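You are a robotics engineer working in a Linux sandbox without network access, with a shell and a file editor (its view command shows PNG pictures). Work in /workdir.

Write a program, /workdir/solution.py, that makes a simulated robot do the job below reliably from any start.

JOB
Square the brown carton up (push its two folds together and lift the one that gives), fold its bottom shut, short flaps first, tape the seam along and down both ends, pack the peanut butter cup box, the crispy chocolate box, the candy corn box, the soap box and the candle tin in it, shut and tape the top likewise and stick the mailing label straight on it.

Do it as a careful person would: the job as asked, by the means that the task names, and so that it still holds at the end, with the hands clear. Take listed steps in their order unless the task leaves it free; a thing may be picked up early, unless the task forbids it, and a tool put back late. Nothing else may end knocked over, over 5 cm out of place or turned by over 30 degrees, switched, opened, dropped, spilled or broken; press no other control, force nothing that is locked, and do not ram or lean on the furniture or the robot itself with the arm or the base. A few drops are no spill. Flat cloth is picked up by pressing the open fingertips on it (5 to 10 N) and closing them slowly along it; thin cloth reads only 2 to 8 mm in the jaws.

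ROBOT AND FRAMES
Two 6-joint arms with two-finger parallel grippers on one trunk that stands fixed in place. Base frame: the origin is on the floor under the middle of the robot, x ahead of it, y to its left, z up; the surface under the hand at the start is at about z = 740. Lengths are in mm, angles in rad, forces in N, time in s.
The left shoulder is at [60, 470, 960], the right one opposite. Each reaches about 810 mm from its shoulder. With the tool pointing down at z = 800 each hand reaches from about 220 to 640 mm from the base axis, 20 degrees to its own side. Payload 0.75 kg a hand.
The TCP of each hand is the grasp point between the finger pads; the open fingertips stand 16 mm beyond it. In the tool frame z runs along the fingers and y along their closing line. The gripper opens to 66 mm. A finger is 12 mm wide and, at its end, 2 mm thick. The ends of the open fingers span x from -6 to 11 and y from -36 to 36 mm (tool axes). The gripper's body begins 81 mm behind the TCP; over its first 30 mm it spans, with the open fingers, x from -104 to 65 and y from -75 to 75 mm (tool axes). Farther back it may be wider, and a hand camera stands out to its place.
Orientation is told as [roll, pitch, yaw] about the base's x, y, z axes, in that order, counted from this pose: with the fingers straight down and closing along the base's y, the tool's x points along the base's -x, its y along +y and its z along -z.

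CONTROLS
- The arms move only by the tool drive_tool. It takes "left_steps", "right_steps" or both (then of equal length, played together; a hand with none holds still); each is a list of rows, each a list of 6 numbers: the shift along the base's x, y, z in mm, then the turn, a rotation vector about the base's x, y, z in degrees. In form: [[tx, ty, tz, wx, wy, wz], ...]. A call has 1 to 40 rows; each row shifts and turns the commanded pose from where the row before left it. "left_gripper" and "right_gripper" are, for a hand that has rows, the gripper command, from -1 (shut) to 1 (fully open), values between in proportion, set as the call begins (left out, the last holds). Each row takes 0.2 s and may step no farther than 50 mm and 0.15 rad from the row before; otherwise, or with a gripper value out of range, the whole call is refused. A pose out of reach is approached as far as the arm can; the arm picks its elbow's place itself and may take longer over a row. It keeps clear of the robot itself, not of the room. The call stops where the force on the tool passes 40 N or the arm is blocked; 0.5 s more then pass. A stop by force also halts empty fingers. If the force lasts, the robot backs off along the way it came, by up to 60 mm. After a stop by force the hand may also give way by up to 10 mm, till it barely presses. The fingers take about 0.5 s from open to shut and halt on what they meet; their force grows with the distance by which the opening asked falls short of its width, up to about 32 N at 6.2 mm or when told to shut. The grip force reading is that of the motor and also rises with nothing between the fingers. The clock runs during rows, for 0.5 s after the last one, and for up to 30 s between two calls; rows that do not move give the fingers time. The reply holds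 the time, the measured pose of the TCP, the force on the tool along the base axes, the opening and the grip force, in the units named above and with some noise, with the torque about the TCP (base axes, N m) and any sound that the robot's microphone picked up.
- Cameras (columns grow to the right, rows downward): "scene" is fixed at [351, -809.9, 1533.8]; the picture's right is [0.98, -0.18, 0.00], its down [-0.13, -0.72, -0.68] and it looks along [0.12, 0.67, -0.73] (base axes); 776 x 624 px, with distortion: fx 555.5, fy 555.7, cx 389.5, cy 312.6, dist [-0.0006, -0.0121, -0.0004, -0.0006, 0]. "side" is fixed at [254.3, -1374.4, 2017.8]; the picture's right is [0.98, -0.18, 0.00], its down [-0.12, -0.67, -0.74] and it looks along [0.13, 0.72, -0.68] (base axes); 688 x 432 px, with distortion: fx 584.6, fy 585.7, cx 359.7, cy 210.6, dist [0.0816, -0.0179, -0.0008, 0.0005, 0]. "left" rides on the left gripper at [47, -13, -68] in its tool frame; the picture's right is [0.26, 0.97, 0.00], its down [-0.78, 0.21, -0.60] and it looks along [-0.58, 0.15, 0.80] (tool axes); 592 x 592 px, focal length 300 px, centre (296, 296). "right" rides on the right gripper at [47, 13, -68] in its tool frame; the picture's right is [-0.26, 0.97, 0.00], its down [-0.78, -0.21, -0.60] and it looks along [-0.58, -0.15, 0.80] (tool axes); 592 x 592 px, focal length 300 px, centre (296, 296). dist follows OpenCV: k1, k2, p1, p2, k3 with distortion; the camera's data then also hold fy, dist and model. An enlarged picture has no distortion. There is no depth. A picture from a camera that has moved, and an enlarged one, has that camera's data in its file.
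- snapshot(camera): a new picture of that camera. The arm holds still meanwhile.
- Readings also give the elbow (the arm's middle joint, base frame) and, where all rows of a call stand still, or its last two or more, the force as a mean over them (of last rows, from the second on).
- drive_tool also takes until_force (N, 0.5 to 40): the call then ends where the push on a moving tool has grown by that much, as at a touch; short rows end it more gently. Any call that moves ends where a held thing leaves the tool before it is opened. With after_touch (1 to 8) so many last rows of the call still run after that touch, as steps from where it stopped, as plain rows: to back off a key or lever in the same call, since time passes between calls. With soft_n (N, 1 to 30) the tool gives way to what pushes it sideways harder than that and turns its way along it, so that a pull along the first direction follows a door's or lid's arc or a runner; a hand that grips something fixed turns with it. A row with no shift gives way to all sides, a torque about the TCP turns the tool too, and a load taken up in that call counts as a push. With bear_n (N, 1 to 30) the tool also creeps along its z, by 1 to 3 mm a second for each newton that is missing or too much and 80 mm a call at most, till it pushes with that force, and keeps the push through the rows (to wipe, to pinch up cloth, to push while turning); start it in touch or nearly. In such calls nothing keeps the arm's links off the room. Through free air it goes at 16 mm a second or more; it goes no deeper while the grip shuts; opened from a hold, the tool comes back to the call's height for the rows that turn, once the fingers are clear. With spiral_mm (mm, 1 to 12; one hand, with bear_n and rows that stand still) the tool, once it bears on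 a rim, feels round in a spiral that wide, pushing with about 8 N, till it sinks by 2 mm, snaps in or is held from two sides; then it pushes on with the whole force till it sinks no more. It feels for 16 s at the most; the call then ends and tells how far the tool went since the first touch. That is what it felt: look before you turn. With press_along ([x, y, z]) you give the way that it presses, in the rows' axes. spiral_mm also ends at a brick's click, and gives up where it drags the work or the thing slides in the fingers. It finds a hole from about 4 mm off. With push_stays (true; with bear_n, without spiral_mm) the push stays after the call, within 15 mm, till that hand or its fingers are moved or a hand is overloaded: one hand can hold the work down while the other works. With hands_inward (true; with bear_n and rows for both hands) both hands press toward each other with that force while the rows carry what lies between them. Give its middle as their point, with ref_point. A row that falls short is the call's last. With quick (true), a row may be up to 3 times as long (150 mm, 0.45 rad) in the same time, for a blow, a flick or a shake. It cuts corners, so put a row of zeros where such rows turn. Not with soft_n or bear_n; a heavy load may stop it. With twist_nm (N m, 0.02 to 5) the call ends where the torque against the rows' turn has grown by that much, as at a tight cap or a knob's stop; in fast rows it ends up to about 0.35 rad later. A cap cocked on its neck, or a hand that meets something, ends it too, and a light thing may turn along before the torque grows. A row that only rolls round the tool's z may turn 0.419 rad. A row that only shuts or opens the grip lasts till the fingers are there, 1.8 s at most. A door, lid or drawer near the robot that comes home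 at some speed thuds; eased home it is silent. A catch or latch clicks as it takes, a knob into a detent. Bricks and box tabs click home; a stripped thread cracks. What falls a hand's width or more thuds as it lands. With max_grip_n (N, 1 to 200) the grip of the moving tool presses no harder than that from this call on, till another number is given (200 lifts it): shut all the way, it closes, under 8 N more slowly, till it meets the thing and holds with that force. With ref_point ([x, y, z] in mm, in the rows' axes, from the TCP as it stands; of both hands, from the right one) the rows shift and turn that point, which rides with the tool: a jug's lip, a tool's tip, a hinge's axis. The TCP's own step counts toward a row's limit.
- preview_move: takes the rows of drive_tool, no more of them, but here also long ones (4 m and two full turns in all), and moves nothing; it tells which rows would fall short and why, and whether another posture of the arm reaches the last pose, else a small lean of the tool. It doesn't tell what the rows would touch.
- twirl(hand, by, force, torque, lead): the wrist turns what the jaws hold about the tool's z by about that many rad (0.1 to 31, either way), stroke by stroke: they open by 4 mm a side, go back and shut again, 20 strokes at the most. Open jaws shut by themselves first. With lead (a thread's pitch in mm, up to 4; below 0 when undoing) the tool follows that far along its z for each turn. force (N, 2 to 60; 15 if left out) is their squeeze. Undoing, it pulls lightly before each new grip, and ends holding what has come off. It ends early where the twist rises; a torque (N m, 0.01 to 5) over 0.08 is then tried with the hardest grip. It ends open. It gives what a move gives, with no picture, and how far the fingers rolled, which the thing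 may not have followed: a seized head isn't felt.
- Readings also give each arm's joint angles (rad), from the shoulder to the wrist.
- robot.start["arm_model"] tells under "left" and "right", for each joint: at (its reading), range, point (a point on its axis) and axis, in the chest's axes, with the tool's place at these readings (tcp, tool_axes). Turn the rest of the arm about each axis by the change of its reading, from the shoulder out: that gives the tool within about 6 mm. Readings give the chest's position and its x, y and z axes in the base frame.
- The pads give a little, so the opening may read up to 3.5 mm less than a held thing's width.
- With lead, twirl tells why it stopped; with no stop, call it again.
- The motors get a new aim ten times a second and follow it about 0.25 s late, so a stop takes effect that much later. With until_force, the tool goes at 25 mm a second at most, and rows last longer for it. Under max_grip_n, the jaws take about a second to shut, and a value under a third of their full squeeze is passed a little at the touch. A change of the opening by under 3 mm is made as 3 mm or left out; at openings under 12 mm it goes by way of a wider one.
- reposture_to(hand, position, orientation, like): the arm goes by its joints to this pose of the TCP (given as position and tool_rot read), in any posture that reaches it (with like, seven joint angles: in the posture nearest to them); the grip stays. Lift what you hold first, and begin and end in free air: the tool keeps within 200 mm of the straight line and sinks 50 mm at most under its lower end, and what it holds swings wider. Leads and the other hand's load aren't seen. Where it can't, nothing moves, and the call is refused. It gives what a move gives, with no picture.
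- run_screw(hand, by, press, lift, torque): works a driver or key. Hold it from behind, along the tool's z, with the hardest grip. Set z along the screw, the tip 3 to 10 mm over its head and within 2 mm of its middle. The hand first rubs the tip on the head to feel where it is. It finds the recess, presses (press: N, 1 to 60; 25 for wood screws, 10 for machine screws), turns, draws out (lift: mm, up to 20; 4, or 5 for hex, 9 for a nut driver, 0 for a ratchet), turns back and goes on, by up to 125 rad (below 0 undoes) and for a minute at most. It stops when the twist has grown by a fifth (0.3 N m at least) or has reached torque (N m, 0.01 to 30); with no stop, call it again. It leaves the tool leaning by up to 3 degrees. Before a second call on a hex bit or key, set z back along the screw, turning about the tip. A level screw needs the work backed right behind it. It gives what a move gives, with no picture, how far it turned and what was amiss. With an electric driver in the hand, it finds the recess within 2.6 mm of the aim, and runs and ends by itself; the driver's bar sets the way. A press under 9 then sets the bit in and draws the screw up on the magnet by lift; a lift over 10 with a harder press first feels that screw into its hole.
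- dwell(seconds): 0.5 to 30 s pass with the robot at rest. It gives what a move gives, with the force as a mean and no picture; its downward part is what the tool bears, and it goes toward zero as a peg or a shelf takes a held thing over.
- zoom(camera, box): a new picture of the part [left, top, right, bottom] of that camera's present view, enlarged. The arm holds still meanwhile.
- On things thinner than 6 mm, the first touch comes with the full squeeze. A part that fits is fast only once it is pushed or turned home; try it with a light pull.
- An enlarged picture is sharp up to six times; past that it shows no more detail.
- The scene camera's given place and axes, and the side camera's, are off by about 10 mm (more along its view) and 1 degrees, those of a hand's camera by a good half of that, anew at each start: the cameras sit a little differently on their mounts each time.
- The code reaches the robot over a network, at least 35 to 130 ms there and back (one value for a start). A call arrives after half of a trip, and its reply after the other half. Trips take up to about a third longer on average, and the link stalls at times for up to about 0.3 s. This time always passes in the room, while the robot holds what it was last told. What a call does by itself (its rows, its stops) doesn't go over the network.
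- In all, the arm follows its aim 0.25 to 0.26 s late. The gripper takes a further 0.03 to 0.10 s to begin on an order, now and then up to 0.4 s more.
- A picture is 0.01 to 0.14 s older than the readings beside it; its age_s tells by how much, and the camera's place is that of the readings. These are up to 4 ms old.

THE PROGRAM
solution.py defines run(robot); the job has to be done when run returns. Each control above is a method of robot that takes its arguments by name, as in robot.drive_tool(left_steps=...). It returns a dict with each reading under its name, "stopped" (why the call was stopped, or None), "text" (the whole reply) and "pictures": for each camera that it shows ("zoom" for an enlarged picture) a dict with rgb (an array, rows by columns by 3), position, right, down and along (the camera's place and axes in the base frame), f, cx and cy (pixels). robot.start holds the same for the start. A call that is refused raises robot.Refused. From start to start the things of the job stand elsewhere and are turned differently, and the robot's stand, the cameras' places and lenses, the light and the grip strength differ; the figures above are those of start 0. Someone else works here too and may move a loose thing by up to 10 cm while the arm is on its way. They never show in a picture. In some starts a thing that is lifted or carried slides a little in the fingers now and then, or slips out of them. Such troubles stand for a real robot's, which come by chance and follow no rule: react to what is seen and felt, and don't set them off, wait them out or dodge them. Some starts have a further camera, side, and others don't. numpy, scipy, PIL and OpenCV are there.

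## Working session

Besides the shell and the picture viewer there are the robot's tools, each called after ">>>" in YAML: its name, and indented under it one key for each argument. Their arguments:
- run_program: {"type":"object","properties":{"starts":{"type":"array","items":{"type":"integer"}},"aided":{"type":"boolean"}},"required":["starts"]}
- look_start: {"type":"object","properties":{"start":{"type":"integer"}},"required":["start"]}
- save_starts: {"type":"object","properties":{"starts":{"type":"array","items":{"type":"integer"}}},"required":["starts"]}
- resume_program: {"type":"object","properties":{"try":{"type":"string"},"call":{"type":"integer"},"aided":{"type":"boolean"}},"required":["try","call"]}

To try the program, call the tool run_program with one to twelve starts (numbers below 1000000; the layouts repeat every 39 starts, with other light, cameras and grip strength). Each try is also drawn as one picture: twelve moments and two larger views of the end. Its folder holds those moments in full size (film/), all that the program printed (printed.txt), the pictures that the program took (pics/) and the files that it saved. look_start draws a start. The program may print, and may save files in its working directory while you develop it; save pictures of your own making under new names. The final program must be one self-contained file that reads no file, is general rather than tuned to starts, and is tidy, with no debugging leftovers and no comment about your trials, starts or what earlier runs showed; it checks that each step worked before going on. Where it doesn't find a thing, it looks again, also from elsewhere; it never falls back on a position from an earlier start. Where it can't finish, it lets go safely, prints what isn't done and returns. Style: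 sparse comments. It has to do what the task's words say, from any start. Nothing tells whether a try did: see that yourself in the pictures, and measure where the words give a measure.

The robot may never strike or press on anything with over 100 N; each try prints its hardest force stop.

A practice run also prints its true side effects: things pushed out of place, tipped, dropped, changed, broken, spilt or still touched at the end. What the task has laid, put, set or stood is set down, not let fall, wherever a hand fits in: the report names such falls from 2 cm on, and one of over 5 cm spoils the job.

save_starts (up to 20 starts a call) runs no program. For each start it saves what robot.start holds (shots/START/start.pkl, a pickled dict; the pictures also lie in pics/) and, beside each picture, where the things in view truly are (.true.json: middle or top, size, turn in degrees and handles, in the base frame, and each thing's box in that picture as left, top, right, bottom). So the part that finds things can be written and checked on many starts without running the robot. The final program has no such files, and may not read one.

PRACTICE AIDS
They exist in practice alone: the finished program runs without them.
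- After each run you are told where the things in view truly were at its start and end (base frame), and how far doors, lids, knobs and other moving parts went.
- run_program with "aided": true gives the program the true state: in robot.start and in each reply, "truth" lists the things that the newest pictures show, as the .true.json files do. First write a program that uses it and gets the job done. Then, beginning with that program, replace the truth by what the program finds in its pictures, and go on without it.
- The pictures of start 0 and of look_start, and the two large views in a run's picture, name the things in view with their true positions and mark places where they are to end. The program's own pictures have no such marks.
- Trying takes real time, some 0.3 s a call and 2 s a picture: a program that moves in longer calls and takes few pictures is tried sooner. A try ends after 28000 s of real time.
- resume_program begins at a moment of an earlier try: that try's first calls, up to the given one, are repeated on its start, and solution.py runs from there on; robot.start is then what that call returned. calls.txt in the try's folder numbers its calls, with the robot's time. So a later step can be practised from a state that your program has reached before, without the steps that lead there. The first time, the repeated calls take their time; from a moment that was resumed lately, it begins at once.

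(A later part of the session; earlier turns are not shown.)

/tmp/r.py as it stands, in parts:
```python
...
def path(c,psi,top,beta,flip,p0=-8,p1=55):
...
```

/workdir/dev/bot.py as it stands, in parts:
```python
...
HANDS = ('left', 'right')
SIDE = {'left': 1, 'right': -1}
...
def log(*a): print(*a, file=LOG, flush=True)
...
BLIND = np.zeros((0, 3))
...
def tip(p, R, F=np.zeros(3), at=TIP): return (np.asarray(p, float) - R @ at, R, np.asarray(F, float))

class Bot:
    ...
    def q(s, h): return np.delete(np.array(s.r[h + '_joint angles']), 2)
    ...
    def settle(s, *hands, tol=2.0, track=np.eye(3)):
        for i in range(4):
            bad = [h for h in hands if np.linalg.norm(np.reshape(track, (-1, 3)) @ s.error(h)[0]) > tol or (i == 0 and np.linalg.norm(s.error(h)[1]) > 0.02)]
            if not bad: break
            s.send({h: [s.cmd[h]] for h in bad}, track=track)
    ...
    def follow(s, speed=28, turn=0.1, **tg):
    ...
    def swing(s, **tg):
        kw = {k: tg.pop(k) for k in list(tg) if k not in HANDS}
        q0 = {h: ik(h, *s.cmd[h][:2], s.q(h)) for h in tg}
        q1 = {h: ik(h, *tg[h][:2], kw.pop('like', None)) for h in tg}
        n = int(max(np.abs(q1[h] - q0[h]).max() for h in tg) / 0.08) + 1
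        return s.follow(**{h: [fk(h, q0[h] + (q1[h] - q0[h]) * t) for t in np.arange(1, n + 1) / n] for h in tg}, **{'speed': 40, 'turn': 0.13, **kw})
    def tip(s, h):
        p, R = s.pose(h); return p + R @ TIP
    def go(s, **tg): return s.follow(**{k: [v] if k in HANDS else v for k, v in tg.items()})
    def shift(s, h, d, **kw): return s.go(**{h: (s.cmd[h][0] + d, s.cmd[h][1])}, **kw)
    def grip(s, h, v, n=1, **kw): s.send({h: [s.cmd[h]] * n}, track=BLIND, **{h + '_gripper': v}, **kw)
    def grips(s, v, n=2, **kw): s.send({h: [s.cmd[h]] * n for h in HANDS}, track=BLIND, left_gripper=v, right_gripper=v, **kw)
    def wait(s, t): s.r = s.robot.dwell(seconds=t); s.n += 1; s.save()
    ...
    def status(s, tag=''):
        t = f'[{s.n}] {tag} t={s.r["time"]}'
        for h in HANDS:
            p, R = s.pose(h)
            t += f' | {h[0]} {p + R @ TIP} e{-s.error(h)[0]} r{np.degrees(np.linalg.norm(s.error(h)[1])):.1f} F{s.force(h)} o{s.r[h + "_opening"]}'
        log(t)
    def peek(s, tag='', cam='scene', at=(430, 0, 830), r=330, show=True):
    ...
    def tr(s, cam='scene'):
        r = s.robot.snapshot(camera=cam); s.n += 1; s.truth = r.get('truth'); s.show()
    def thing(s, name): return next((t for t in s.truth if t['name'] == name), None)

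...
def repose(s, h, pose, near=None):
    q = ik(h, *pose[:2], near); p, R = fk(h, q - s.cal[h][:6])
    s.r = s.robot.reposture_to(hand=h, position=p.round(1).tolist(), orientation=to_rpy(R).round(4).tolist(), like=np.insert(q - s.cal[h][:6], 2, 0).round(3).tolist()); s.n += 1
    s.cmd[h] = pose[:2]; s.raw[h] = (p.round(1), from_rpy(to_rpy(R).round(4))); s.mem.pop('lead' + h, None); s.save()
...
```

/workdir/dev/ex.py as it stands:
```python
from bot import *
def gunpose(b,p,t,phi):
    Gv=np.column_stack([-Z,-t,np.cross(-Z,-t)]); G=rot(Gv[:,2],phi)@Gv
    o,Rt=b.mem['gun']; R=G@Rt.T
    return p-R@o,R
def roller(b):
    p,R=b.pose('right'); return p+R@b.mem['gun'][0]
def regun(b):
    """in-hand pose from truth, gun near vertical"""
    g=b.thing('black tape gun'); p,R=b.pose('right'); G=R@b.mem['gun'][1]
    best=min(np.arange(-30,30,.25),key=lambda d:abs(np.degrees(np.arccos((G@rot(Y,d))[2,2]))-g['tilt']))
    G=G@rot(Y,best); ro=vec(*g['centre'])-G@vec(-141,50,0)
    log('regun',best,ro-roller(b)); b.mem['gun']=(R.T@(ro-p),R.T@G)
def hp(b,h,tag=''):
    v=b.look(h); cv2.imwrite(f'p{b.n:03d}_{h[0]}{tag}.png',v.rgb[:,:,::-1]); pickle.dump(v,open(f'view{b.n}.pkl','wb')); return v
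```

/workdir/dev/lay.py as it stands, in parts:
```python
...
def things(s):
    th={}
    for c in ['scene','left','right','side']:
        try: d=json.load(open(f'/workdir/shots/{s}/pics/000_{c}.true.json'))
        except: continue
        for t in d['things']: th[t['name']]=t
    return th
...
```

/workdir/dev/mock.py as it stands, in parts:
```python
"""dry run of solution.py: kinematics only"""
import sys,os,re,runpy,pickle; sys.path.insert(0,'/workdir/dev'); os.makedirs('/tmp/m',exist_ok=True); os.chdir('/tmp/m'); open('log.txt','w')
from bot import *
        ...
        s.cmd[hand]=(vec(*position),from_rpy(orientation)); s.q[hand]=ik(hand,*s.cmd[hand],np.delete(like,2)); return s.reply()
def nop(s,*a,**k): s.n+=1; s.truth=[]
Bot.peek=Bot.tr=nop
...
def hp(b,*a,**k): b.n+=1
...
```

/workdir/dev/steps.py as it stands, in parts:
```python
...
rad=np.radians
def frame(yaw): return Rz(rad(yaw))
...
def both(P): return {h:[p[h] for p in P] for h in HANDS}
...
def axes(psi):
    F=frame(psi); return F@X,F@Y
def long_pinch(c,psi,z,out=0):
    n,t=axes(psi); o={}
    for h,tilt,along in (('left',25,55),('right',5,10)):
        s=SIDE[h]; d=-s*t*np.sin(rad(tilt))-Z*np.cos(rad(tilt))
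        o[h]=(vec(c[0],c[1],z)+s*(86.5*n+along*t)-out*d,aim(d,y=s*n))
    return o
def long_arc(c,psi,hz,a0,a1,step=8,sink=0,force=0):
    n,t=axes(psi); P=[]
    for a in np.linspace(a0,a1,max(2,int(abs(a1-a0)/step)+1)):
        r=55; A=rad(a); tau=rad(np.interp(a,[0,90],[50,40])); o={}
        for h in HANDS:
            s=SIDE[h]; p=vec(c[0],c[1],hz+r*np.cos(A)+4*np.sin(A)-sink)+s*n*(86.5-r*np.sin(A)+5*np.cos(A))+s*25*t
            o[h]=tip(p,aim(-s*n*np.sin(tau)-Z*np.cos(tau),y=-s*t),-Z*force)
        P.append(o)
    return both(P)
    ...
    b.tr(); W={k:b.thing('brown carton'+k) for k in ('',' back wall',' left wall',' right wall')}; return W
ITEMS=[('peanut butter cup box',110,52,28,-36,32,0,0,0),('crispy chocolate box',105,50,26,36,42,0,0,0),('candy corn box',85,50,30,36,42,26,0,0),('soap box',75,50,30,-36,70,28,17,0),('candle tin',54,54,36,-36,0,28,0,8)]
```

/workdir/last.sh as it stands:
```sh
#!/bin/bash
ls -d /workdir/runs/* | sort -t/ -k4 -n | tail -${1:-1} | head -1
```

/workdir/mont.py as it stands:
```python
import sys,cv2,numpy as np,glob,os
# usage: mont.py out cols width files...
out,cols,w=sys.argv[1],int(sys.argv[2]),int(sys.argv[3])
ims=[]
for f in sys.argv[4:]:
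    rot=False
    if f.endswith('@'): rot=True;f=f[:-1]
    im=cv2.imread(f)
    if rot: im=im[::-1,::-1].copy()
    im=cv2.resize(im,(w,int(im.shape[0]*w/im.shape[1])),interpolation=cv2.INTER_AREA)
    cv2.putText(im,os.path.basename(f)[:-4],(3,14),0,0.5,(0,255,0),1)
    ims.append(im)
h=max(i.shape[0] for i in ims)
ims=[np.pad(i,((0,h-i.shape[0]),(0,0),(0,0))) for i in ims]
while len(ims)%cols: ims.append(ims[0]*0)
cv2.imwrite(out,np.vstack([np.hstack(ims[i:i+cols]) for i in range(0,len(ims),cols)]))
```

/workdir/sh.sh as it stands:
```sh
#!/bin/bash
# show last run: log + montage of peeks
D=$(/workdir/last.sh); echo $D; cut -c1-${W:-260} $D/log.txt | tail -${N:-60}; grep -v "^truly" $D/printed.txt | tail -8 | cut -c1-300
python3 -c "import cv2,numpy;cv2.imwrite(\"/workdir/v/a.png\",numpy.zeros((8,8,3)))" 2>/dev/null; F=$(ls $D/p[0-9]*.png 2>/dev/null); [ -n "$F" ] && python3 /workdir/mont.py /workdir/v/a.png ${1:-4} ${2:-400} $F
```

>>> resume_program:
  try: "039_start16"
  call: 241
  aided: true

```text
start 16: the program ran to its end; ended at 555 s after 19 calls; force stops 0; side effects: none; picture: runs/041_start16/film.png
truly, at the start (base frame, mm): brown carton middle [439.0, 75.0, 742.0], turned -90.0 degrees; peanut butter cup box middle [611.0, 437.0, 760.0], turned -6.0 degrees; brown carton inside top [394.0, 75.0, 828.0], turned -90.0 degrees; crispy chocolate box middle [601.0, 345.0, 759.0], turned -4.0 degrees; candy corn box middle [477.0, 452.0, 761.0], turned -9.0 degrees; soap box middle [472.0, 359.0, 761.0], turned -6.0 degrees; candle tin middle [384.0, 408.0, 764.0], turned -96.0 degrees; mailing label middle [464.0, -469.0, 821.0], turned -90.0 degrees; brown carton back bottom flap middle [345.0, -95.0, 752.0], turned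 to 0.0 degrees (shut 90.0, open 0.0); brown carton front bottom flap middle [345.0, 75.0, 742.0], turned to 0.0 degrees (shut 90.0, open 0.0); brown carton left bottom flap middle [349.0, 110.0, 749.0], turned to 0.0 degrees (shut 90.0, open 0.0); brown carton back wall middle [439.0, -95.0, 752.0], turned to 178.0 degrees (shut 90.0, open 0.0); brown carton right bottom flap middle [349.0, -130.0, 745.0], turned to -0.0 degrees (shut 90.0, open 0.0); brown carton left wall middle [439.0, 110.0, 749.0], turned to 2.0 degrees (shut 90.0, open 0.0); brown carton right wall middle [439.0, -130.0, 745.0], turned to 2.0 degrees (shut 90.0, open 0.0); brown carton back top flap middle [533.0, -95.0, 752.0], turned to 0.0 degrees (shut 90.0, open 0.0)
truly, at the end (base frame, mm): brown carton middle [345.0, 94.0, 792.0], turned 84.0 degrees; peanut butter cup box middle [611.0, 437.0, 760.0], turned -6.0 degrees; brown carton inside top [431.0, 85.0, 748.0], turned 84.0 degrees; crispy chocolate box middle [601.0, 345.0, 759.0], turned -4.0 degrees; candy corn box middle [477.0, 452.0, 761.0], turned -9.0 degrees; soap box middle [472.0, 359.0, 761.0], turned -6.0 degrees; candle tin middle [384.0, 408.0, 764.0], turned -96.0 degrees; mailing label middle [464.0, -469.0, 821.0], turned -90.0 degrees; brown carton back top flap middle [519.0, 83.0, 886.0], turned to -0.5 degrees (shut 90.0, open 0.0); brown carton right top flap middle [444.0, 211.0, 882.0], turned to -1.0 degrees (shut 90.0, open 0.0); brown carton back wall middle [519.0, 83.0, 792.0], turned to 92.3 degrees (shut 90.0, open 0.0); brown carton front top flap middle [341.0, 94.0, 886.0], turned to -6.0 degrees (shut 90.0, open 0.0); brown carton right wall middle [444.0, 210.0, 792.0], turned to 87.7 degrees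 (shut 90.0, open 0.0); brown carton left top flap middle [420.0, -33.0, 882.0], turned to 0.1 degrees (shut 90.0, open 0.0); brown carton right bottom flap middle [441.0, 167.0, 750.0], turned to 96.2 degrees (shut 90.0, open 0.0); brown carton back bottom flap middle [476.0, 88.0, 742.0], turned to 90.1 degrees (shut 90.0, open 0.0)
truly, parts that move: brown carton back bottom flap turns from 90 (shut) to 0 (open) degrees: 0 at the start, 0 to 90.4 on the way, 90.1 at the end; brown carton front bottom flap turns from 90 (shut) to 0 (open) degrees: 0 at the start, 0 to 90.4 on the way, 90.3 at the end; brown carton left bottom flap turns from 90 (shut) to 0 (open) degrees: 0 at the start, 0 to 100.3 on the way, 98.4 at the end; brown carton back wall turns from 90 (shut) to 0 (open) degrees: 178 at the start, 92.3 to 178 on the way, 92.3 at the end; brown carton right bottom flap turns from 90 (shut) to 0 (open) degrees: -0 at the start, -0 to 99.9 on the way, 96.2 at the end; brown carton left wall turns from 90 (shut) to 0 (open) degrees: 2 at the start, 2 to 87.7 on the way, 87.7 at the end; brown carton right wall turns from 90 (shut) to 0 (open) degrees: 2 at the start, 2 to 87.7 on the way, 87.7 at the end; brown carton back top flap turns from 90 (shut) to 0 (open) degrees: 0 at the start, -10.8 to 1.3 on the way, -0.5 at the end
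```

```bash
cd /workdir; W=420 ./sh.sh 3 450
```

```text
/workdir/runs/041_start16
[250] shut t=530.9 | l [354.8 101.9 900.4] e[-2.5  0.3  0.6] r1.6 F[-5.3  5.8  1. ] o2.8 | r [395.9 -82.8 900.6] e[ 2.  -3.3  0.9] r1.8 F[-1.6 -5.1  0.7] o2.5
[251] yawed t=536.0 | l [476.   82.4 899.9] e[4.5 5.5 2.1] r1.2 F[-1.3  5.5  8.5] o2.5 | r [299.2   9.3 901.5] e[ 0.7 -3.2  3.8] r2.4 F[-0.1 -2.6 14.3] o2.5
      C [297.0, 0.0, 792.0] y88.0 t90, back B=90, back T=-1, back wall=92, front B=90, front T=0, left T=-0, right B=96, right T=1, right wall=88
FAR 254 left (array([21.3, 17.4,  4.9]), array([-0. , -0.1,  0. ])) time: 539.4
left_position: [497.3, 62.7, 909.1]
left_tool_rot: [-0.066, -0.443, -1.578]
left_force: [-13.3, 3.7, -1.7]
left_ft_torque: [-0.07, 0.0, 0.08]
left_opening: 27.5
left_grip_force: 3.9
left_joint angles: [0.62, 0.799, 0.0, 0.895, 0.421, 1.264, -1.066]
left_elbow: [268.8, 321.1, 1126.1]
right_position: [277.1, 3.7, 909.7]
right_tool_rot: [-0.061, -0.033, 1.529]
right_force: [10.5, 8.8, -0.2]
right_ft_torque: [-0.03, 0.02, 0.04]
right_opening: 27.5
right_grip_force: 3.0
right_joint angles: [1.159, 0.597, 0.0, 1.197, -0.047, 1.297, -0.36]
right_elbow: [146.9, -271.0, 1175.1]
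left joints 
FAR 254 right (array([-23.2,   9.7,   3.5]), array([0., 0., 0.])) time: 539.4
left_position: [497.3, 62.7, 909.1]
left_tool_rot: [-0.066, -0.443, -1.578]
left_force: [-13.3, 3.7, -1.7]
left_ft_torque: [-0.07, 0.0, 0.08]
left_opening: 27.5
left_grip_force: 3.9
left_joint angles: [0.62, 0.799, 0.0, 0.895, 0.421, 1.264, -1.066]
left_elbow: [268.8, 321.1, 1126.1]
right_position: [277.1, 3.7, 909.7]
right_tool_rot: [-0.061, -0.033, 1.529]
right_force: [10.5, 8.8, -0.2]
right_ft_torque: [-0.03, 0.02, 0.04]
right_opening: 27.5
right_grip_force: 3.0
right_joint angles: [1.159, 0.597, 0.0, 1.197, -0.047, 1.297, -0.36]
right_elbow: [146.9, -271.0, 1175.1]
left joints 
[255] splay t=548.1 | l [496.3  58.7 890.2] e[-21.2 -18.2  -5.6] r3.9 F[-11.    0.9  -1.2] o27.5 | r [275.4   2.1 893.8] e[ 22.9 -10.3  -1.9] r3.3 F[ 9.2  6.8 -1.1] o27.5
      C [294.0, -7.0, 795.0] y86.0 t91, back B=90, back T=-10, back wall=92, front B=90, front T=-11, left T=-0, right B=96, right T=1, right wall=88
FAR 258 left (array([-19.4, -25.2,   4.8]), array([-0., -0., -0.])) time: 550.9
left_position: [518.7, 154.2, 979.6]
left_tool_rot: [-0.003, -0.438, -1.529]
left_force: [2.9, 1.3, -2.0]
left_ft_torque: [-0.24, 0.01, 0.05]
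left_opening: 26.5
left_grip_force: 0.1
left_joint angles: [0.469, 0.569, 0.0, 1.068, 0.394, 1.306, -1.127]
left_elbow: [249.0, 374.0, 1179.9]
right_position: [256.8, -31.4, 983.6]
right_tool_rot: [-0.019, -0.057, 1.588]
right_force: [3.1, 6.2, 0.2]
right_ft_torque: [0.09, -0.09, -0.01]
right_opening: 26.5
right_grip_force: 0.1
right_joint angles: [1.145, 0.396, 0.0, 1.279, 0.007, 1.408, -0.443]
right_elbow: [130.0, -315.0, 1213.9]
left joint
      C [345.0, 94.0, 792.0] y84.0 t90, back B=90, back T=-0, back wall=92, front T=-6, left T=0, right B=96, right T=-1, right wall=88
```

View /workdir/v/a.png

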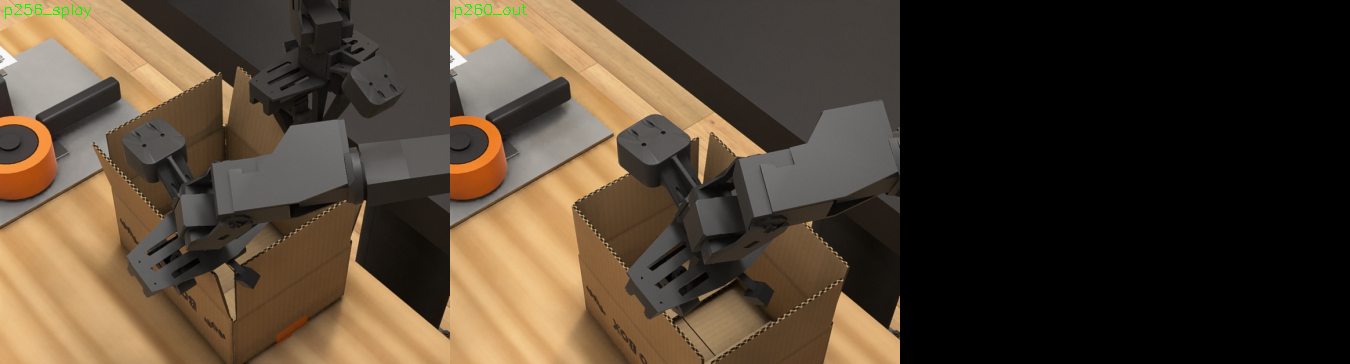

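```bash
cd /workdir
python3 - <<'EOF'
s=open('dev/steps.py').read()
a=s.index('def long_pinch'); e=s.index('def long_arc')
s=s[:a]+'''def long_pinch(c,psi,z,out=0,splay=0):
    n,t=axes(psi); o={}
    for h,tilt,along in (('left',25,55),('right',5,10)):
        s=SIDE[h]; K=rot(t,s*splay); d=-s*t*np.sin(rad(tilt))-K@Z*np.cos(rad(tilt))
        o[h]=(vec(c[0],c[1],z-73)+K@Z*73+s*(86.5*n+along*t)-out*d,aim(d,y=s*K@n))
    return o
'''+s[e:]
s=s.replace("-36,32,0,0,0)","-33,32,0,0,0)").replace(",36,42,",",33,42,").replace("-36,70","-33,70").replace("-36,0,28","-33,0,28")
s+='''
def pack(b,c,psi,item,roll=18):
    name,L,Wd,H,pn,pt,base,off,lean=item; n,t=axes(psi)
    b.tr(); T=b.thing(name); p=vec(*T['centre']); yaw=T['yaw'] if L>Wd else 150
    best=None
    for k in (0,180):
        x=frame(yaw+k)@X; R=aim(-Z,x=x); R=rot(R[:,1],lean)@R
        if (R[:,2]@x)>0: R=aim(-Z,x=x); R=rot(R[:,1],-lean)@R
        g=tip(vec(p[0],p[1],746+H-16)-off*x,R)[:2]; q=ik('left',*g)
        if q is not None and (best is None or abs(q[5]+1)<best[0]): best=(abs(q[5]+1),g,x)
    _,g,x=best; R=g[1]; hold=(R.T@(vec(p[0],p[1],746)-g[0]),R.T@aim(Z,x=x))
    b.swing(left=(g[0]+Z*70,R),left_gripper=1); b.go(left=(g[0]+Z*28,R)); b.settle('left'); b.go(left=g,speed=8); b.status('at')
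    b.grip('left',-1,3,max_grip_n=18); b.status('shut')
    def P(pn,pt,z,roll):
        K=rot(t,-np.sign(item[4])*roll)@aim(Z,x=t); Rt=K@hold[1].T
        o=vec(c[0],c[1],z+Wd/2*np.sin(rad(roll)))+pn*n+pt*t+np.sign(item[4])*2*n
        return (o-Rt@hold[0],Rt)
    b.go(left=(g[0]+Z*120,R))
    floor=747.5+base
    b.follow(left=[(g[0]*.7+.3*P(0,0,0,0)[0]*(1,1,0)+Z*(960-.7*g[0][2]),R)]); b.swing(left=P(pn,40,950,roll)); b.settle('left'); b.status('over')
    b.go(left=P(pn,min(pt,40)-5,floor+40,roll),speed=20); b.status('in')
    b.go(left=P(pn,pt-8,floor+8,roll),speed=10); b.settle('left'); b.go(left=P(pn,pt,floor-1,roll),speed=4); b.status('down')
    b.peek(name[:4],at=vec(c[0],c[1],850),r=200); T=b.thing(name); log('   ',T and (T['centre'],T['yaw'],T['tilt']))
    b.grip('left',(Wd+9)/33-1,3); b.go(left=P(pn,pt,floor+25,roll),speed=8,track=BLIND); b.go(left=P(pn,min(pt,40),floor+60,roll),track=BLIND); b.go(left=P(pn,40,940,roll)); b.status('out')
    b.go(left=(vec(400,250,980),b.cmd['left'][1]))
    hp(b,'left'); b.tr()
    for i in ITEMS:
        T=b.thing(i[0])
        if T and T['centre'][1]<200: log('   ',i[0],(frame(psi).T@(vec(*T['centre'])-c*(1,1,0))),T['yaw'],T['tilt'])
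'''
open('dev/steps.py','w').write(s)
EOF
cat > solution.py <<'EOF'
import sys; sys.path.insert(0,'/workdir/dev')
from steps import *
def run(robot):
    b=Bot(robot,'039_start16',241)
    c=vec(395,8,0); psi=81
    b.go(**{h:(b.cmd[h][0]+Z*50,b.cmd[h][1]) for h in HANDS})
    P=long_pinch(c,psi,916,out=70)
    for h in HANDS: b.repose(h,P[h])
    b.go(**long_pinch(c,psi,916,out=45),left_gripper=0.3,right_gripper=0.3); b.settle(*HANDS); b.status('pre')
    b.go(**long_pinch(c,psi,916),speed=10); b.status('in'); b.grips(-1); b.status('shut')
    c1=vec(385,25,0)
    b.follow(**both([long_pinch(c,psi,926,splay=9)]+[long_pinch(c+(c1-c)*f,psi*(1-f),926,splay=9) for f in np.linspace(0,1,11)[1:]]+[long_pinch(c1,0,916,splay=9)]),speed=12,track=BLIND); b.status('yawed'); b.wait(4); b.tr()
    b.grips(.6); b.go(**long_pinch(c1,0,916,splay=6,out=50),track=BLIND)
    b.go(right=(vec(330,-280,1000),R0),left=(vec(420,250,1000),b.cmd['left'][1])); b.peek('out',at=(400,0,880),r=250)
    c=vec(385,25,0); psi=0
    if b.truth:
        f,k=b.thing('brown carton'),b.thing('brown carton back wall'); psi=f['yaw']-90-1.15; c=vec(*f['centre'])+frame(psi+2.3*0)@X*86.5
        if k: c=(vec(*f['centre'])+vec(*k['centre']))/2
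    log('carton',c,psi); b.mem['carton']=(c,psi); b.wait(.5)
EOF
python3 dev/mock.py | cut -c1-200
```

```text
mock ok 21
```

>>> resume_program:
  try: "039_start16"
  call: 241
  aided: true

```text
start 16: the program ran to its end; ended at 549 s after 16 calls; force stops 0; side effects: none; picture: runs/042_start16/film.png
truly, at the start (base frame, mm): brown carton middle [439.0, 75.0, 742.0], turned -90.0 degrees; peanut butter cup box middle [611.0, 437.0, 760.0], turned -6.0 degrees; brown carton inside top [394.0, 75.0, 828.0], turned -90.0 degrees; crispy chocolate box middle [601.0, 345.0, 759.0], turned -4.0 degrees; candy corn box middle [477.0, 452.0, 761.0], turned -9.0 degrees; soap box middle [472.0, 359.0, 761.0], turned -6.0 degrees; candle tin middle [384.0, 408.0, 764.0], turned -96.0 degrees; mailing label middle [464.0, -469.0, 821.0], turned -90.0 degrees; brown carton back bottom flap middle [345.0, -95.0, 752.0], turned to 0.0 degrees (shut 90.0, open 0.0); brown carton front bottom flap middle [345.0, 75.0, 742.0], turned to 0.0 degrees (shut 90.0, open 0.0); brown carton left bottom flap middle [349.0, 110.0, 749.0], turned to 0.0 degrees (shut 90.0, open 0.0); brown carton back wall middle [439.0, -95.0, 752.0], turned to 178.0 degrees (shut 90.0, open 0.0); brown carton right bottom flap middle [349.0, -130.0, 745.0], turned to -0.0 degrees (shut 90.0, open 0.0); brown carton left wall middle [439.0, 110.0, 749.0], turned to 2.0 degrees (shut 90.0, open 0.0); brown carton right wall middle [439.0, -130.0, 745.0], turned to 2.0 degrees (shut 90.0, open 0.0); brown carton back top flap middle [533.0, -95.0, 752.0], turned to 0.0 degrees (shut 90.0, open 0.0)
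truly, at the end (base frame, mm): brown carton middle [295.0, 0.0, 792.0], turned 89.0 degrees; peanut butter cup box middle [611.0, 437.0, 760.0], turned -6.0 degrees; crispy chocolate box middle [601.0, 345.0, 759.0], turned -4.0 degrees; candy corn box middle [477.0, 452.0, 761.0], turned -9.0 degrees; soap box middle [472.0, 359.0, 761.0], turned -6.0 degrees; candle tin middle [384.0, 408.0, 764.0], turned -96.0 degrees; mailing label middle [464.0, -469.0, 821.0], turned -90.0 degrees; brown carton right top flap middle [385.0, 121.0, 882.0], turned to 1.3 degrees (shut 90.0, open 0.0); brown carton left top flap middle [379.0, -121.0, 882.0], turned to -0.0 degrees (shut 90.0, open 0.0); brown carton right wall middle [385.0, 122.0, 792.0], turned to 87.7 degrees (shut 90.0, open 0.0); brown carton left wall middle [379.0, -121.0, 792.0], turned to 87.7 degrees (shut 90.0, open 0.0); brown carton back top flap middle [469.0, 2.0, 886.0], turned to -0.9 degrees (shut 90.0, open 0.0); black tape gun middle [458.0, -330.0, 775.0], turned -1.0 degrees; brown carton front top flap middle [294.0, 0.0, 886.0], turned to -1.2 degrees (shut 90.0, open 0.0); brown carton right bottom flap middle [385.0, 79.0, 750.0], turned to 96.2 degrees (shut 90.0, open 0.0); treat board middle [512.0, 403.0, 743.0], turned -96.0 degrees
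truly, parts that move: brown carton back bottom flap turns from 90 (shut) to 0 (open) degrees: 0 at the start, 0 to 90.3 on the way, 90.2 at the end; brown carton front bottom flap turns from 90 (shut) to 0 (open) degrees: 0 at the start, 0 to 90.3 on the way, 90.3 at the end; brown carton left bottom flap turns from 90 (shut) to 0 (open) degrees: 0 at the start, 0 to 0 on the way, 0 at the end; brown carton back wall turns from 90 (shut) to 0 (open) degrees: 178 at the start, 92.3 to 178 on the way, 92.3 at the end; brown carton right bottom flap turns from 90 (shut) to 0 (open) degrees: -0 at the start, -0 to 98.4 on the way, 96.2 at the end; brown carton left wall turns from 90 (shut) to 0 (open) degrees: 2 at the start, 2 to 87.7 on the way, 87.7 at the end; brown carton right wall turns from 90 (shut) to 0 (open) degrees: 2 at the start, 2 to 87.7 on the way, 87.7 at the end; brown carton back top flap turns from 90 (shut) to 0 (open) degrees: 0 at the start, -9.6 to 0.9 on the way, -0.9 at the end
```

```bash
cd /workdir; W=300 ./sh.sh 3 450; ls $(./last.sh)/st | sort -n | tail -1
```

```text
/workdir/runs/042_start16
[241] resumed t=517.6 | l [421.7 148.5 966.5] e[2.4 1.4 4.5] r1.0 F[ 0.2  0.6 -2.7] o66.0 | r [ 380.2 -127.6  960.6] e[-0.6 -0.4 -1.4] r1.4 F[ 2.1  0.8 -2.8] o65.8
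[247] pre t=527.7 | l [337.3 104.5 939.5] e[-1.2  0.  -1.1] r0.2 F[ 1.6 -1.8 -1.4] o43.0 | r [398.4 -79.2 942.9] e[ 0.6  0.9 -1.7] r0.2 F[ 0.2  0.9 -3. ] o42.8
[248] in t=529.4 | l [357.7 102.4 902.6] e[0.3 0.9 2.8] r0.4 F[ 0.8 -0.8  2.1] o43.0 | r [393.7 -80.6 902.6] e[-0.2 -1.2  2.9] r0.3 F[0.6 0.9 1.5] o42.8
[249] shut t=530.9 | l [355.7 101.9 901.7] e[-1.6  0.4  1.9] r1.4 F[-3.3  5.8  2.6] o2.5 | r [396.3 -80.9 902. ] e[ 2.4 -1.5  2.2] r1.2 F[-2.7 -5.5  1.3] o2.5
[250] yawed t=536.2 | l [481.   79.6 900.2] e[0.7 2.7 1.1] r1.5 F[-1.8  3.5  6.8] o2.5 | r [289.1   8.6 902.1] e[-0.5 -3.8  3.1] r2.3 F[-1.8 -1.5  4.4] o2.5
      C [295.0, -1.0, 792.0] y89.0 t90, back B=90, back T=-10, back wall=92, front B=90, front T=-7, left T=-0, right B=96, right T=1, right wall=88
      C [295.0, 0.0, 792.0] y89.0 t90, back T=-1, front T=-1, left T=-0, left wall=88, right B=96, right T=1, right wall=88
carton [381.4  -3.2 792. ] -2.15
257
```

```bash
cd /workdir
cat > solution.py <<'EOF'
import sys; sys.path.insert(0,'/workdir/dev')
from steps import *
def run(robot):
    b=Bot(robot,'042_start16',257); b.watch=['C']
    c=vec(382,0.5,0); psi=-1.2
    for item in ITEMS: pack(b,c,psi,item)
    b.wait(.5)
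EOF
cat >> dev/mock.py <<'EOF'
EOF
python3 - <<'EOF'
s=open('/workdir/dev/mock.py').read()
s=s.replace("def nop(s,*a,**k): s.n+=1; s.truth=[]","import lay\ndef nop(s,*a,**k): s.n+=1; s.truth=list(lay.things(16).values())")
open('/workdir/dev/mock.py','w').write(s)
EOF
python3 dev/mock.py | cut -c1-200; grep -v "^  " /tmp/m/log.txt | cut -c1-90
```

```text
[257] resumed t=0 | l [416.7 245.9 985.9] e[-1.6 -0.9  2. ] r2.0 F[0 0 0] o22 | r [ 323.7 
[261] at t=6.5 | l [610.1 440.7 756.5] e[-0.9  3.7 -1.5] r0.6 F[0 0 0] o22 | r [ 323.7 -28
[262] shut t=7.8 | l [612.5 433.1 761.4] e[ 1.5 -3.9  3.4] r0.6 F[0 0 0] o22 | r [ 323.7 -
[265] over t=16.3 | l [352.   40.4 961.9] e[ 0.5 -0.7 -7.6] r0.9 F[0 0 0] o22 | r [ 323.7 
[266] in t=18.8 | l [351.1  30.6 800.3] e[-0.2  2.5 -6.6] r0.5 F[0 0 0] o22 | r [ 323.7 -2
[268] down t=21.8 | l [355.7  34.9 774.8] e[4.3 1.7 8.9] r0.9 F[0 0 0] o22 | r [ 323.7 -28
[273] out t=27.4 | l [350.6  42.  954.5] e[-1.   0.9 -4.9] r1.1 F[0 0 0] o22 | r [ 323.7 -
[280] at t=36.2 | l [599.3 345.4 754.4] e[-1.7  0.4 -1.6] r0.5 F[0 0 0] o22 | r [ 323.7 -2
[281] shut t=37.5 | l [605.  344.1 759.4] e[ 4.  -0.9  3.4] r0.8 F[0 0 0] o22 | r [ 323.7 
[284] over t=44.4 | l [413.9  39.4 964.9] e[-0.9 -0.5 -2.3] r0.8 F[0 0 0] o22 | r [ 323.7 
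[285] in t=46.9 | l [412.7  36.6 791.4] e[ -1.9   1.8 -13.4] r1.2 F[0 0 0] o22 | r [ 323.7
[287] down t=49.9 | l [419.5  40.5 775.3] e[ 4.7 -1.3 11.6] r1.2 F[0 0 0] o22 | r [ 323.7 
[292] out t=55.5 | l [414.7  39.6 964.4] e[-0.  -0.2  7.1] r0.5 F[0 0 0] o22 | r [ 323.7 -
[299] at t=65.1 | l [475.  452.9 758.6] e[-2.   0.9 -1.4] r0.7 F[0 0 0] o22 | r [ 323.7 -2
[300] shut t=66.4 | l [482.4 450.8 762.4] e[ 5.4 -1.2  2.4] r0.8 F[0 0 0] o22 | r [ 323.7 
[303] over t=74.7 | l [412.7  39.6 961.4] e[-0.8 -0.3 -9.6] r1.4 F[0 0 0] o22 | r [ 323.7 
[304] in t=76.8 | l [411.4  36.8 827.4] e[-2.   1.9 -7.2] r0.5 F[0 0 0] o22 | r [ 323.7 -2
[306] down t=79.8 | l [417.8  41.1 805.6] e[ 4.3 -0.7 12.1] r1.3 F[0 0 0] o22 | r [ 323.7 
[311] out t=85.2 | l [413.4  39.6 968.4] e[-0.1 -0.3  7.3] r0.6 F[0 0 0] o22 | r [ 323.7 -
[318] at t=93.4 | l [487.7 358.4 758.4] e[-1.2  1.2 -1.6] r0.6 F[0 0 0] o22 | r [ 323.7 -2
[319] shut t=94.7 | l [493.8 354.8 762.6] e[ 4.9 -2.4  2.6] r0.9 F[0 0 0] o22 | r [ 323.7 Traceback (most recent call last):
  File "/workdir/dev/mock.py", line 45, in <module>
    r=Mock(); runpy.run_path('/workdir/solution.py')['run'](r); print('mock ok',round(r.t))
              ~~~~~~~~~~~~~~~~~~~~~~~~~~~~~~~~~~~~~~~~~~~~~^^^
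  File "/workdir/solution.py", line 6, in run
    for item in ITEMS: pack(b,c,psi,item)
                       ~~~~^^^^^^^^^^^^^^
  File "/workdir/dev/steps.py", line 132, in pack
    b.follow(left=[(g[0]*.7+.3*P(0,0,0,0)[0]*(1,1,0)+Z*(960-.7*g[0][2]),R)]); b.swing(left=P(pn,40,950,roll)); b.settle('left'); b.status('over')
                                                                              ~~~~~~~^^^^^^^^^^^^^^^^^^^^^^^^
  File "/workdir/dev/bot.py", line 128, in swing
    n = int(max(np.abs(q1[h] - q0[h]).max() for h in tg) / 0.08) + 1
            ~~~^^^^^^^^^^^^^^^^^^^^^^^^^^^^^^^^^^^^^^^^^
  File "/workdir/dev/bot.py", line 128, in <genexpr>
    n = int(max(np.abs(q1[h] - q0[h]).max() for h in tg) / 0.08) + 1
                       ~~~~~~^~~~~~~
TypeError: unsupported operand type(s) for -: 'NoneType' and 'float'
```

```bash
cd /workdir; sed -i 's/P(pn,40,950,roll)/P(pn,42+off,945,roll)/; s/P(pn,40,940,roll)/P(pn,42+off,940,roll)/; s/P(pn,min(pt,40)-5,floor+40,roll)/P(pn,42+off if off else pt,floor+40,roll)/; s/P(pn,min(pt,40),floor+60,roll)/P(pn,42+off if off else pt,floor+60,roll)/' dev/steps.py; python3 dev/mock.py | cut -c1-200
```

```text
  call 331  left step 0.25 margin 0.23 q [0.5, 0.34, 1.38, 0.15, 1.68, -1.1]
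mock ok 142
```

>>> resume_program:
  try: "042_start16"
  call: 257
  aided: true

```text
start 16: the program ran to its end; ended at 716 s after 122 calls; force stops 0; side effects: none; picture: runs/043_start16/film.png
truly, at the start (base frame, mm): brown carton middle [439.0, 75.0, 742.0], turned -90.0 degrees; peanut butter cup box middle [611.0, 437.0, 760.0], turned -6.0 degrees; brown carton inside top [394.0, 75.0, 828.0], turned -90.0 degrees; crispy chocolate box middle [601.0, 345.0, 759.0], turned -4.0 degrees; candy corn box middle [477.0, 452.0, 761.0], turned -9.0 degrees; soap box middle [472.0, 359.0, 761.0], turned -6.0 degrees; candle tin middle [384.0, 408.0, 764.0], turned -96.0 degrees; mailing label middle [464.0, -469.0, 821.0], turned -90.0 degrees; brown carton back bottom flap middle [345.0, -95.0, 752.0], turned to 0.0 degrees (shut 90.0, open 0.0); brown carton front bottom flap middle [345.0, 75.0, 742.0], turned to 0.0 degrees (shut 90.0, open 0.0); brown carton left bottom flap middle [349.0, 110.0, 749.0], turned to 0.0 degrees (shut 90.0, open 0.0); brown carton back wall middle [439.0, -95.0, 752.0], turned to 178.0 degrees (shut 90.0, open 0.0); brown carton right bottom flap middle [349.0, -130.0, 745.0], turned to -0.0 degrees (shut 90.0, open 0.0); brown carton left wall middle [439.0, 110.0, 749.0], turned to 2.0 degrees (shut 90.0, open 0.0); brown carton right wall middle [439.0, -130.0, 745.0], turned to 2.0 degrees (shut 90.0, open 0.0); brown carton back top flap middle [533.0, -95.0, 752.0], turned to 0.0 degrees (shut 90.0, open 0.0)
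truly, at the end (base frame, mm): brown carton middle [295.0, 0.0, 792.0], turned 89.0 degrees; peanut butter cup box middle [342.0, 31.0, 761.0], turned -88.0 degrees; crispy chocolate box middle [417.0, 38.0, 760.0], turned -92.0 degrees; candy corn box middle [422.0, 39.0, 788.0], turned -91.0 degrees; soap box middle [352.0, 69.0, 790.0], turned -93.0 degrees; candle tin middle [449.0, 382.0, 764.0], turned -94.0 degrees; mailing label middle [464.0, -469.0, 821.0], turned -90.0 degrees; brown carton right top flap middle [384.0, 121.0, 882.0], turned to 1.3 degrees (shut 90.0, open 0.0); brown carton left top flap middle [379.0, -121.0, 882.0], turned to -0.0 degrees (shut 90.0, open 0.0); brown carton right wall middle [385.0, 122.0, 792.0], turned to 87.7 degrees (shut 90.0, open 0.0); brown carton back top flap middle [469.0, 2.0, 886.0], turned to -0.8 degrees (shut 90.0, open 0.0); brown carton left wall middle [379.0, -121.0, 792.0], turned to 87.7 degrees (shut 90.0, open 0.0); black tape gun middle [458.0, -330.0, 775.0], turned -1.0 degrees; brown carton front top flap middle [294.0, 0.0, 886.0], turned to -1.2 degrees (shut 90.0, open 0.0); brown carton right bottom flap middle [385.0, 79.0, 746.0], turned to 89.9 degrees (shut 90.0, open 0.0); treat board middle [512.0, 403.0, 743.0], turned -96.0 degrees
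truly, parts that move: brown carton back bottom flap turns from 90 (shut) to 0 (open) degrees: 0 at the start, 0 to 90.3 on the way, 90.1 at the end; brown carton front bottom flap turns from 90 (shut) to 0 (open) degrees: 0 at the start, 0 to 90.3 on the way, 90.2 at the end; brown carton left bottom flap turns from 90 (shut) to 0 (open) degrees: 0 at the start, 0 to 96.6 on the way, 96.6 at the end; brown carton back wall turns from 90 (shut) to 0 (open) degrees: 178 at the start, 92.3 to 178 on the way, 92.3 at the end; brown carton right bottom flap turns from 90 (shut) to 0 (open) degrees: -0 at the start, -0 to 98.4 on the way, 89.9 at the end; brown carton left wall turns from 90 (shut) to 0 (open) degrees: 2 at the start, 2 to 87.7 on the way, 87.7 at the end; brown carton right wall turns from 90 (shut) to 0 (open) degrees: 2 at the start, 2 to 87.7 on the way, 87.7 at the end; brown carton back top flap turns from 90 (shut) to 0 (open) degrees: 0 at the start, -9.6 to 0.9 on the way, -0.8 at the end
```

```bash
cd /workdir; W=120 ./sh.sh 5 340; ls $(./last.sh)/st | sort -n | tail -1
```

```text
/workdir/runs/043_start16
[270] in t=571.7 | l [349.3  36.2 811.9] e[-2.1  3.   5. ] r0.8 F[ 1.  -1.2  1.7] o51.0 | r [ 321.8 -281.4  991.2] e[-4.
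[273] down t=575.4 | l [351.9  31.8 767.7] e[ 0.5 -1.4  1.8] r0.8 F[ 5.5 -8.4  1.1] o51.0 | r [ 321.8 -281.4  991.9] e[-
      C [295.0, 0.0, 792.0] y89.0 t90, back B=90, back wall=92, front B=90, front T=-1, left B=97, left wall=88, right B
    ([352.0, 30.0, 768.0], -92.0, 17)
[278] out t=581.0 | l [354.8  40.9 959.8] e[ 3.2 -2.2  0.4] r0.7 F[-5.6  6.3 -1.6] o61.0 | r [ 321.6 -281.5  991.6] e[-4
      C [295.0, 0.0, 792.0] y89.0 t90, back T=-1, front T=-1, left T=-0, left wall=88, right B=90, right T=1, right wall
    peanut butter cup box [-34.6  27.8 761. ] -91.0 3
      C [295.0, 0.0, 792.0] y89.0 t90, back T=-1, front T=-1, left T=-0, left wall=88, right B=90, right T=1, right wall
[285] at t=590.1 | l [598.8 345.2 755.8] e[-2.2  0.2 -0.2] r0.4 F[ 1.7 -0.7  1.9] o66.0 | r [ 321.5 -281.6  992.2] e[-4.
[286] shut t=591.4 | l [599.6 346.8 755.5] e[-1.4  1.8 -0.5] r0.6 F[-8.   1.8  0.3] o49.0 | r [ 321.9 -282.1  992.2] e[-
[290] over t=599.5 | l [416.2  40.8 962.5] e[ 1.4 -1.   0.2] r0.6 F[ 5.9 -6.5  0.6] o49.0 | r [ 321.5 -282.4  992.3] e[-
[291] in t=601.7 | l [412.   46.1 811.2] e[-2.8  4.3  6.5] r0.5 F[ 1.  -1.   1.3] o49.0 | r [ 321.5 -282.4  992.3] e[-4.
[295] down t=606.4 | l [416.3  40.1 764.9] e[ 1.5 -1.7  1.2] r0.7 F[ 4.  -7.  -0.1] o49.0 | r [ 321.5 -282.4  992.9] e[-
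      C [295.0, 0.0, 792.0] y89.0 t90, back B=90, back T=-1, back wall=92, front B=90, left B=97, left wall=88, right B=
    ([415.0, 38.0, 768.0], -92.0, 18)
[300] out t=612.1 | l [418.   40.5 955.5] e[ 3.3 -1.3 -1.8] r0.6 F[ 0.1  0.5 -2.4] o59.0 | r [ 321.5 -282.4  992.9] e[-4
      C [295.0, 0.0, 792.0] y89.0 t90, back T=-1, front T=-1, left T=-0, left wall=88, right B=90, right T=1, right wall
    peanut butter cup box [-40.6  28.7 761. ] -88.0 3
    crispy chocolate box [ 34.2  37.2 760. ] -92.0 4
      C [295.0, 0.0, 792.0] y89.0 t90, back T=-1, front T=-1, left T=-0, left wall=88, right B=90, right T=1, right wall
[308] at t=622.9 | l [477.4 450.9 761.1] e[ 0.4 -1.1  1.1] r0.2 F[1.  0.1 1.9] o66.0 | r [ 321.5 -282.4  992.9] e[-4.5 -
[309] shut t=624.2 | l [477.5 452.2 759.4] e[ 0.5  0.2 -0.6] r0.2 F[-1.9 -1.   3.6] o49.5 | r [ 321.5 -282.4  992.9] e[-
[316] over t=635.8 | l [414.4  42.6 965. ] e[ 0.8  0.7 -1. ] r0.3 F[ 1.4 -3.6 -2.3] o49.5 | r [ 321.5 -282.4  992.9] e[-
[317] in t=637.8 | l [411.4  41.8 840.3] e[-2.2 -0.   5.7] r0.8 F[ 1.  -1.   0.7] o49.5 | r [ 321.5 -282.4  992.9] e[-4.
[320] down t=641.6 | l [413.   38.  795.4] e[-0.6 -3.8  1.9] r0.7 F[ 3.7 -6.   1.1] o49.5 | r [ 321.5 -282.4  992.9] e[-
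      C [295.0, 0.0, 792.0] y89.0 t90, back B=90, back T=-1, back wall=92, front B=90, front T=-1, left B=97, right B=90
    ([412.0, 38.0, 795.0], -92.0, 18)
[325] out t=646.9 | l [415.5  40.  956.4] e[ 2.  -1.8 -4.7] r0.8 F[ 0.5  0.3 -2.2] o59.5 | r [ 321.5 -282.4  993.2] e[-4
      C [295.0, 0.0, 792.0] y89.0 t90, back T=-1, front T=-1, left T=-0, left wall=88, right B=90, right T=1, right wall
    peanut butter cup box [-40.6  28.7 761. ] -88.0 3
    crispy chocolate box [ 34.2  38.2 760. ] -92.0 0
    candy corn box [ 33.2  38.2 788. ] -92.0 0
      C [295.0, 0.0, 792.0] y89.0 t90, back T=-1, front T=-1, left T=-0, left wall=88, right B=90, right T=1, right wall
[332] at t=655.4 | l [489.1 357.1 759.6] e[ 0.2 -0.1 -0.4] r0.5 F[1.7 0.2 2.1] o66.0 | r [ 321.5 -282.4  993.2] e[-4.5 -
[333] shut t=656.6 | l [488.2 357.3 759.2] e[-0.7  0.1 -0.8] r0.9 F[-1.3  0.4 -0.3] o49.8 | r [ 321.5 -282.4  993.2] e[-
[338] over t=665.3 | l [353.5  43.2 965. ] e[ 1.2  0.1 -1.1] r0.1 F[ 7.  -8.7  0.2] o49.5 | r [ 321.5 -282.4  993.2] e[-
[339] in t=667.3 | l [349.4  45.7 841. ] e[-2.8  2.6  4.5] r0.3 F[ 0.7 -1.9  0.8] o49.5 | r [ 321.5 -282.4  993.2] e[-4.
[343] down t=671.9 | l [353.4  51.2 796.3] e[ 1.  -3.   0.8] r0.9 F[ 5.3 -7.4  0.8] o49.5 | r [ 321.5 -282.4  993.2] e[-
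      C [295.0, 0.0, 792.0] y89.0 t90, back B=90, back T=-1, back wall=92, front B=90, front T=-1, left B=97, right B=90
    ([354.0, 68.0, 797.0], -93.0, 18)
[348] out t=677.3 | l [353.5  41.9 960.7] e[ 1.3 -1.2 -0.4] r0.7 F[-5.6  6.4 -1.2] o59.5 | r [ 321.5 -282.4  993.2] e[-4
      C [295.0, 0.0, 792.0] y89.0 t90, back T=-1, front T=-1, left T=-0, left wall=88, right B=90, right T=1, right wall
    peanut butter cup box [-40.6  29.7 761. ] -88.0 0
    crispy chocolate box [ 34.2  38.2 760. ] -92.0 0
    candy corn box [ 37.2  38.3 788. ] -92.0 0
    soap box [-31.4  67.9 790. ] -93.0 0
      C [295.0, 0.0, 792.0] y89.0 t90, back T=-1, front T=-1, left T=-0, left wall=88, right B=90, right T=1, right wall
[356] at t=686.7 | l [383.9 408.3 766.4] e[-0.1  0.3  0.4] r0.3 F[ 1.  -0.2  1.7] o65.5 | r [ 321.5 -282.4  993.2] e[-4.
[357] shut t=688.1 | l [383.6 408.3 764.8] e[-0.4  0.3 -1.2] r0.1 F[ 0.8 -0.1  1.7] o35.5 | r [ 321.5 -282.4  993.2] e[-
[363] over t=697.8 | l [354.5  41.8 971.6] e[ 0.5 -1.3 -0.8] r0.4 F[ 6.  -6.2  1.2] o0.0 | r [ 321.5 -282.4  993.2] e[-4
[364] in t=700.0 | l [348.1   3.5 847. ] e[-5.1  2.4  4.1] r0.3 F[-4.3  5.7  0.3] o0.0 | r [ 321.5 -282.4  993.2] e[-4.5
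[370] down t=706.4 | l [354.8   2.3 799.6] e[ 1.6  1.2 -2.3] r0.2 F[ 7.2 -7.8 -1.4] o0.0 | r [ 321.5 -282.4  993.2] e[-4
      C [295.0, 0.0, 792.0] y89.0 t90, back B=90, back T=-1, back wall=92, front B=90, front T=-1, left B=97, left wall=
    ([449.0, 382.0, 764.0], -94.0, 0)
[375] out t=712.1 | l [358.5  39.7 971.2] e[ 4.4 -3.4  3.8] r0.7 F[ 2.2 -3.1 -0.8] o62.8 | r [ 321.5 -282.4  993.2] e[-4
      C [295.0, 0.0, 792.0] y89.0 t90, back T=-1, front T=-1, left T=-0, left wall=88, right B=90, right T=1, right wall
    peanut butter cup box [-40.6  29.7 761. ] -88.0 0
    crispy chocolate box [ 34.2  38.2 760. ] -92.0 0
    candy corn box [ 39.2  39.3 788. ] -91.0 0
    soap box [-31.4  67.9 790. ] -93.0 0
379
```

View /workdir/v/a.png

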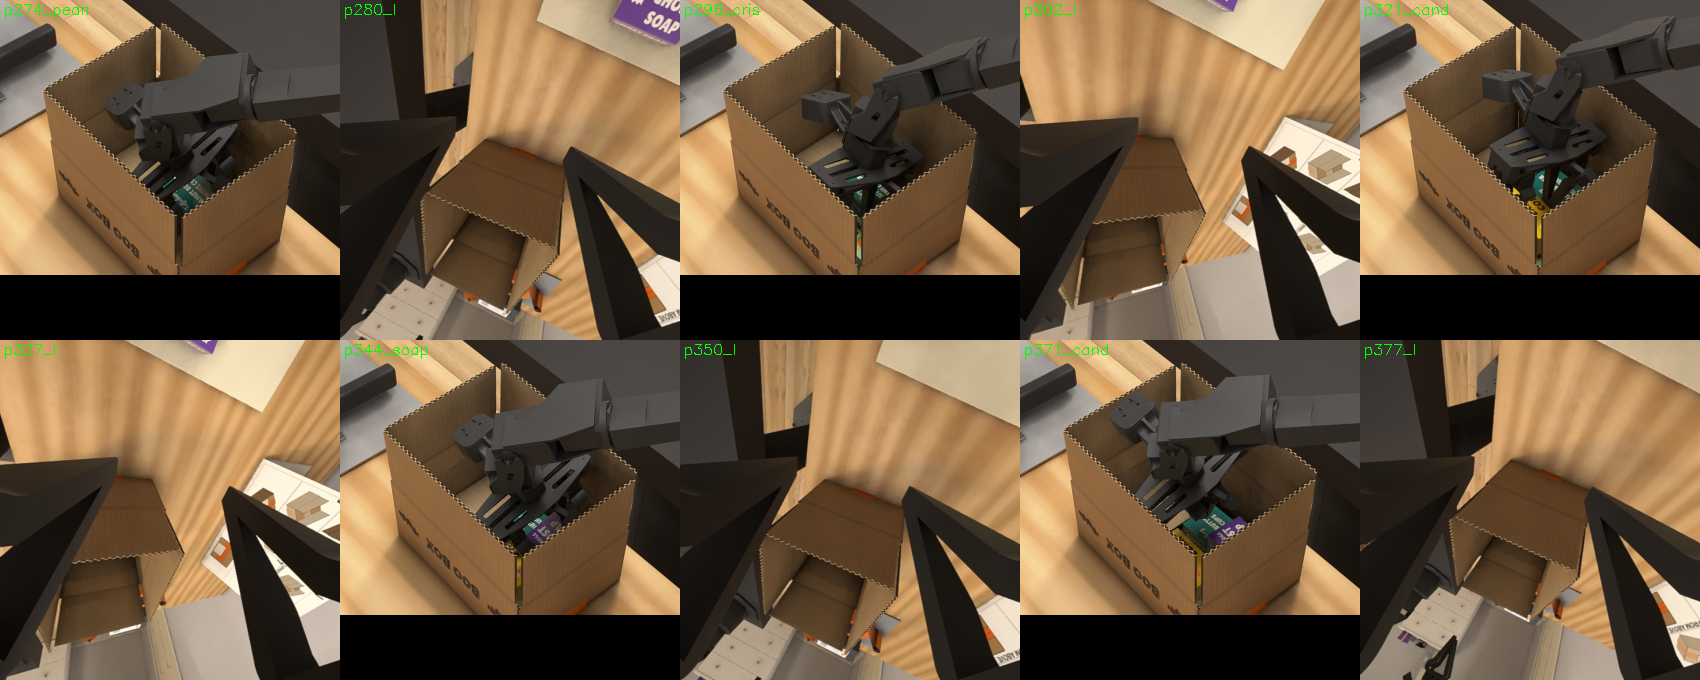

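```bash
cd /workdir; cat > solution.py <<'EOF'
import sys; sys.path.insert(0,'/workdir/dev')
from steps import *
def run(robot):
    b=Bot(robot,'043_start16',356); b.watch=['C','candle tin']
    hp(b,'left'); b.tr()
    b.shift('left',Z*60)
    c=vec(382,0.5,0); psi=-1.2
    pack(b,c,psi,ITEMS[-1])
    b.wait(.5)
EOF
```

```text
(no output)
```

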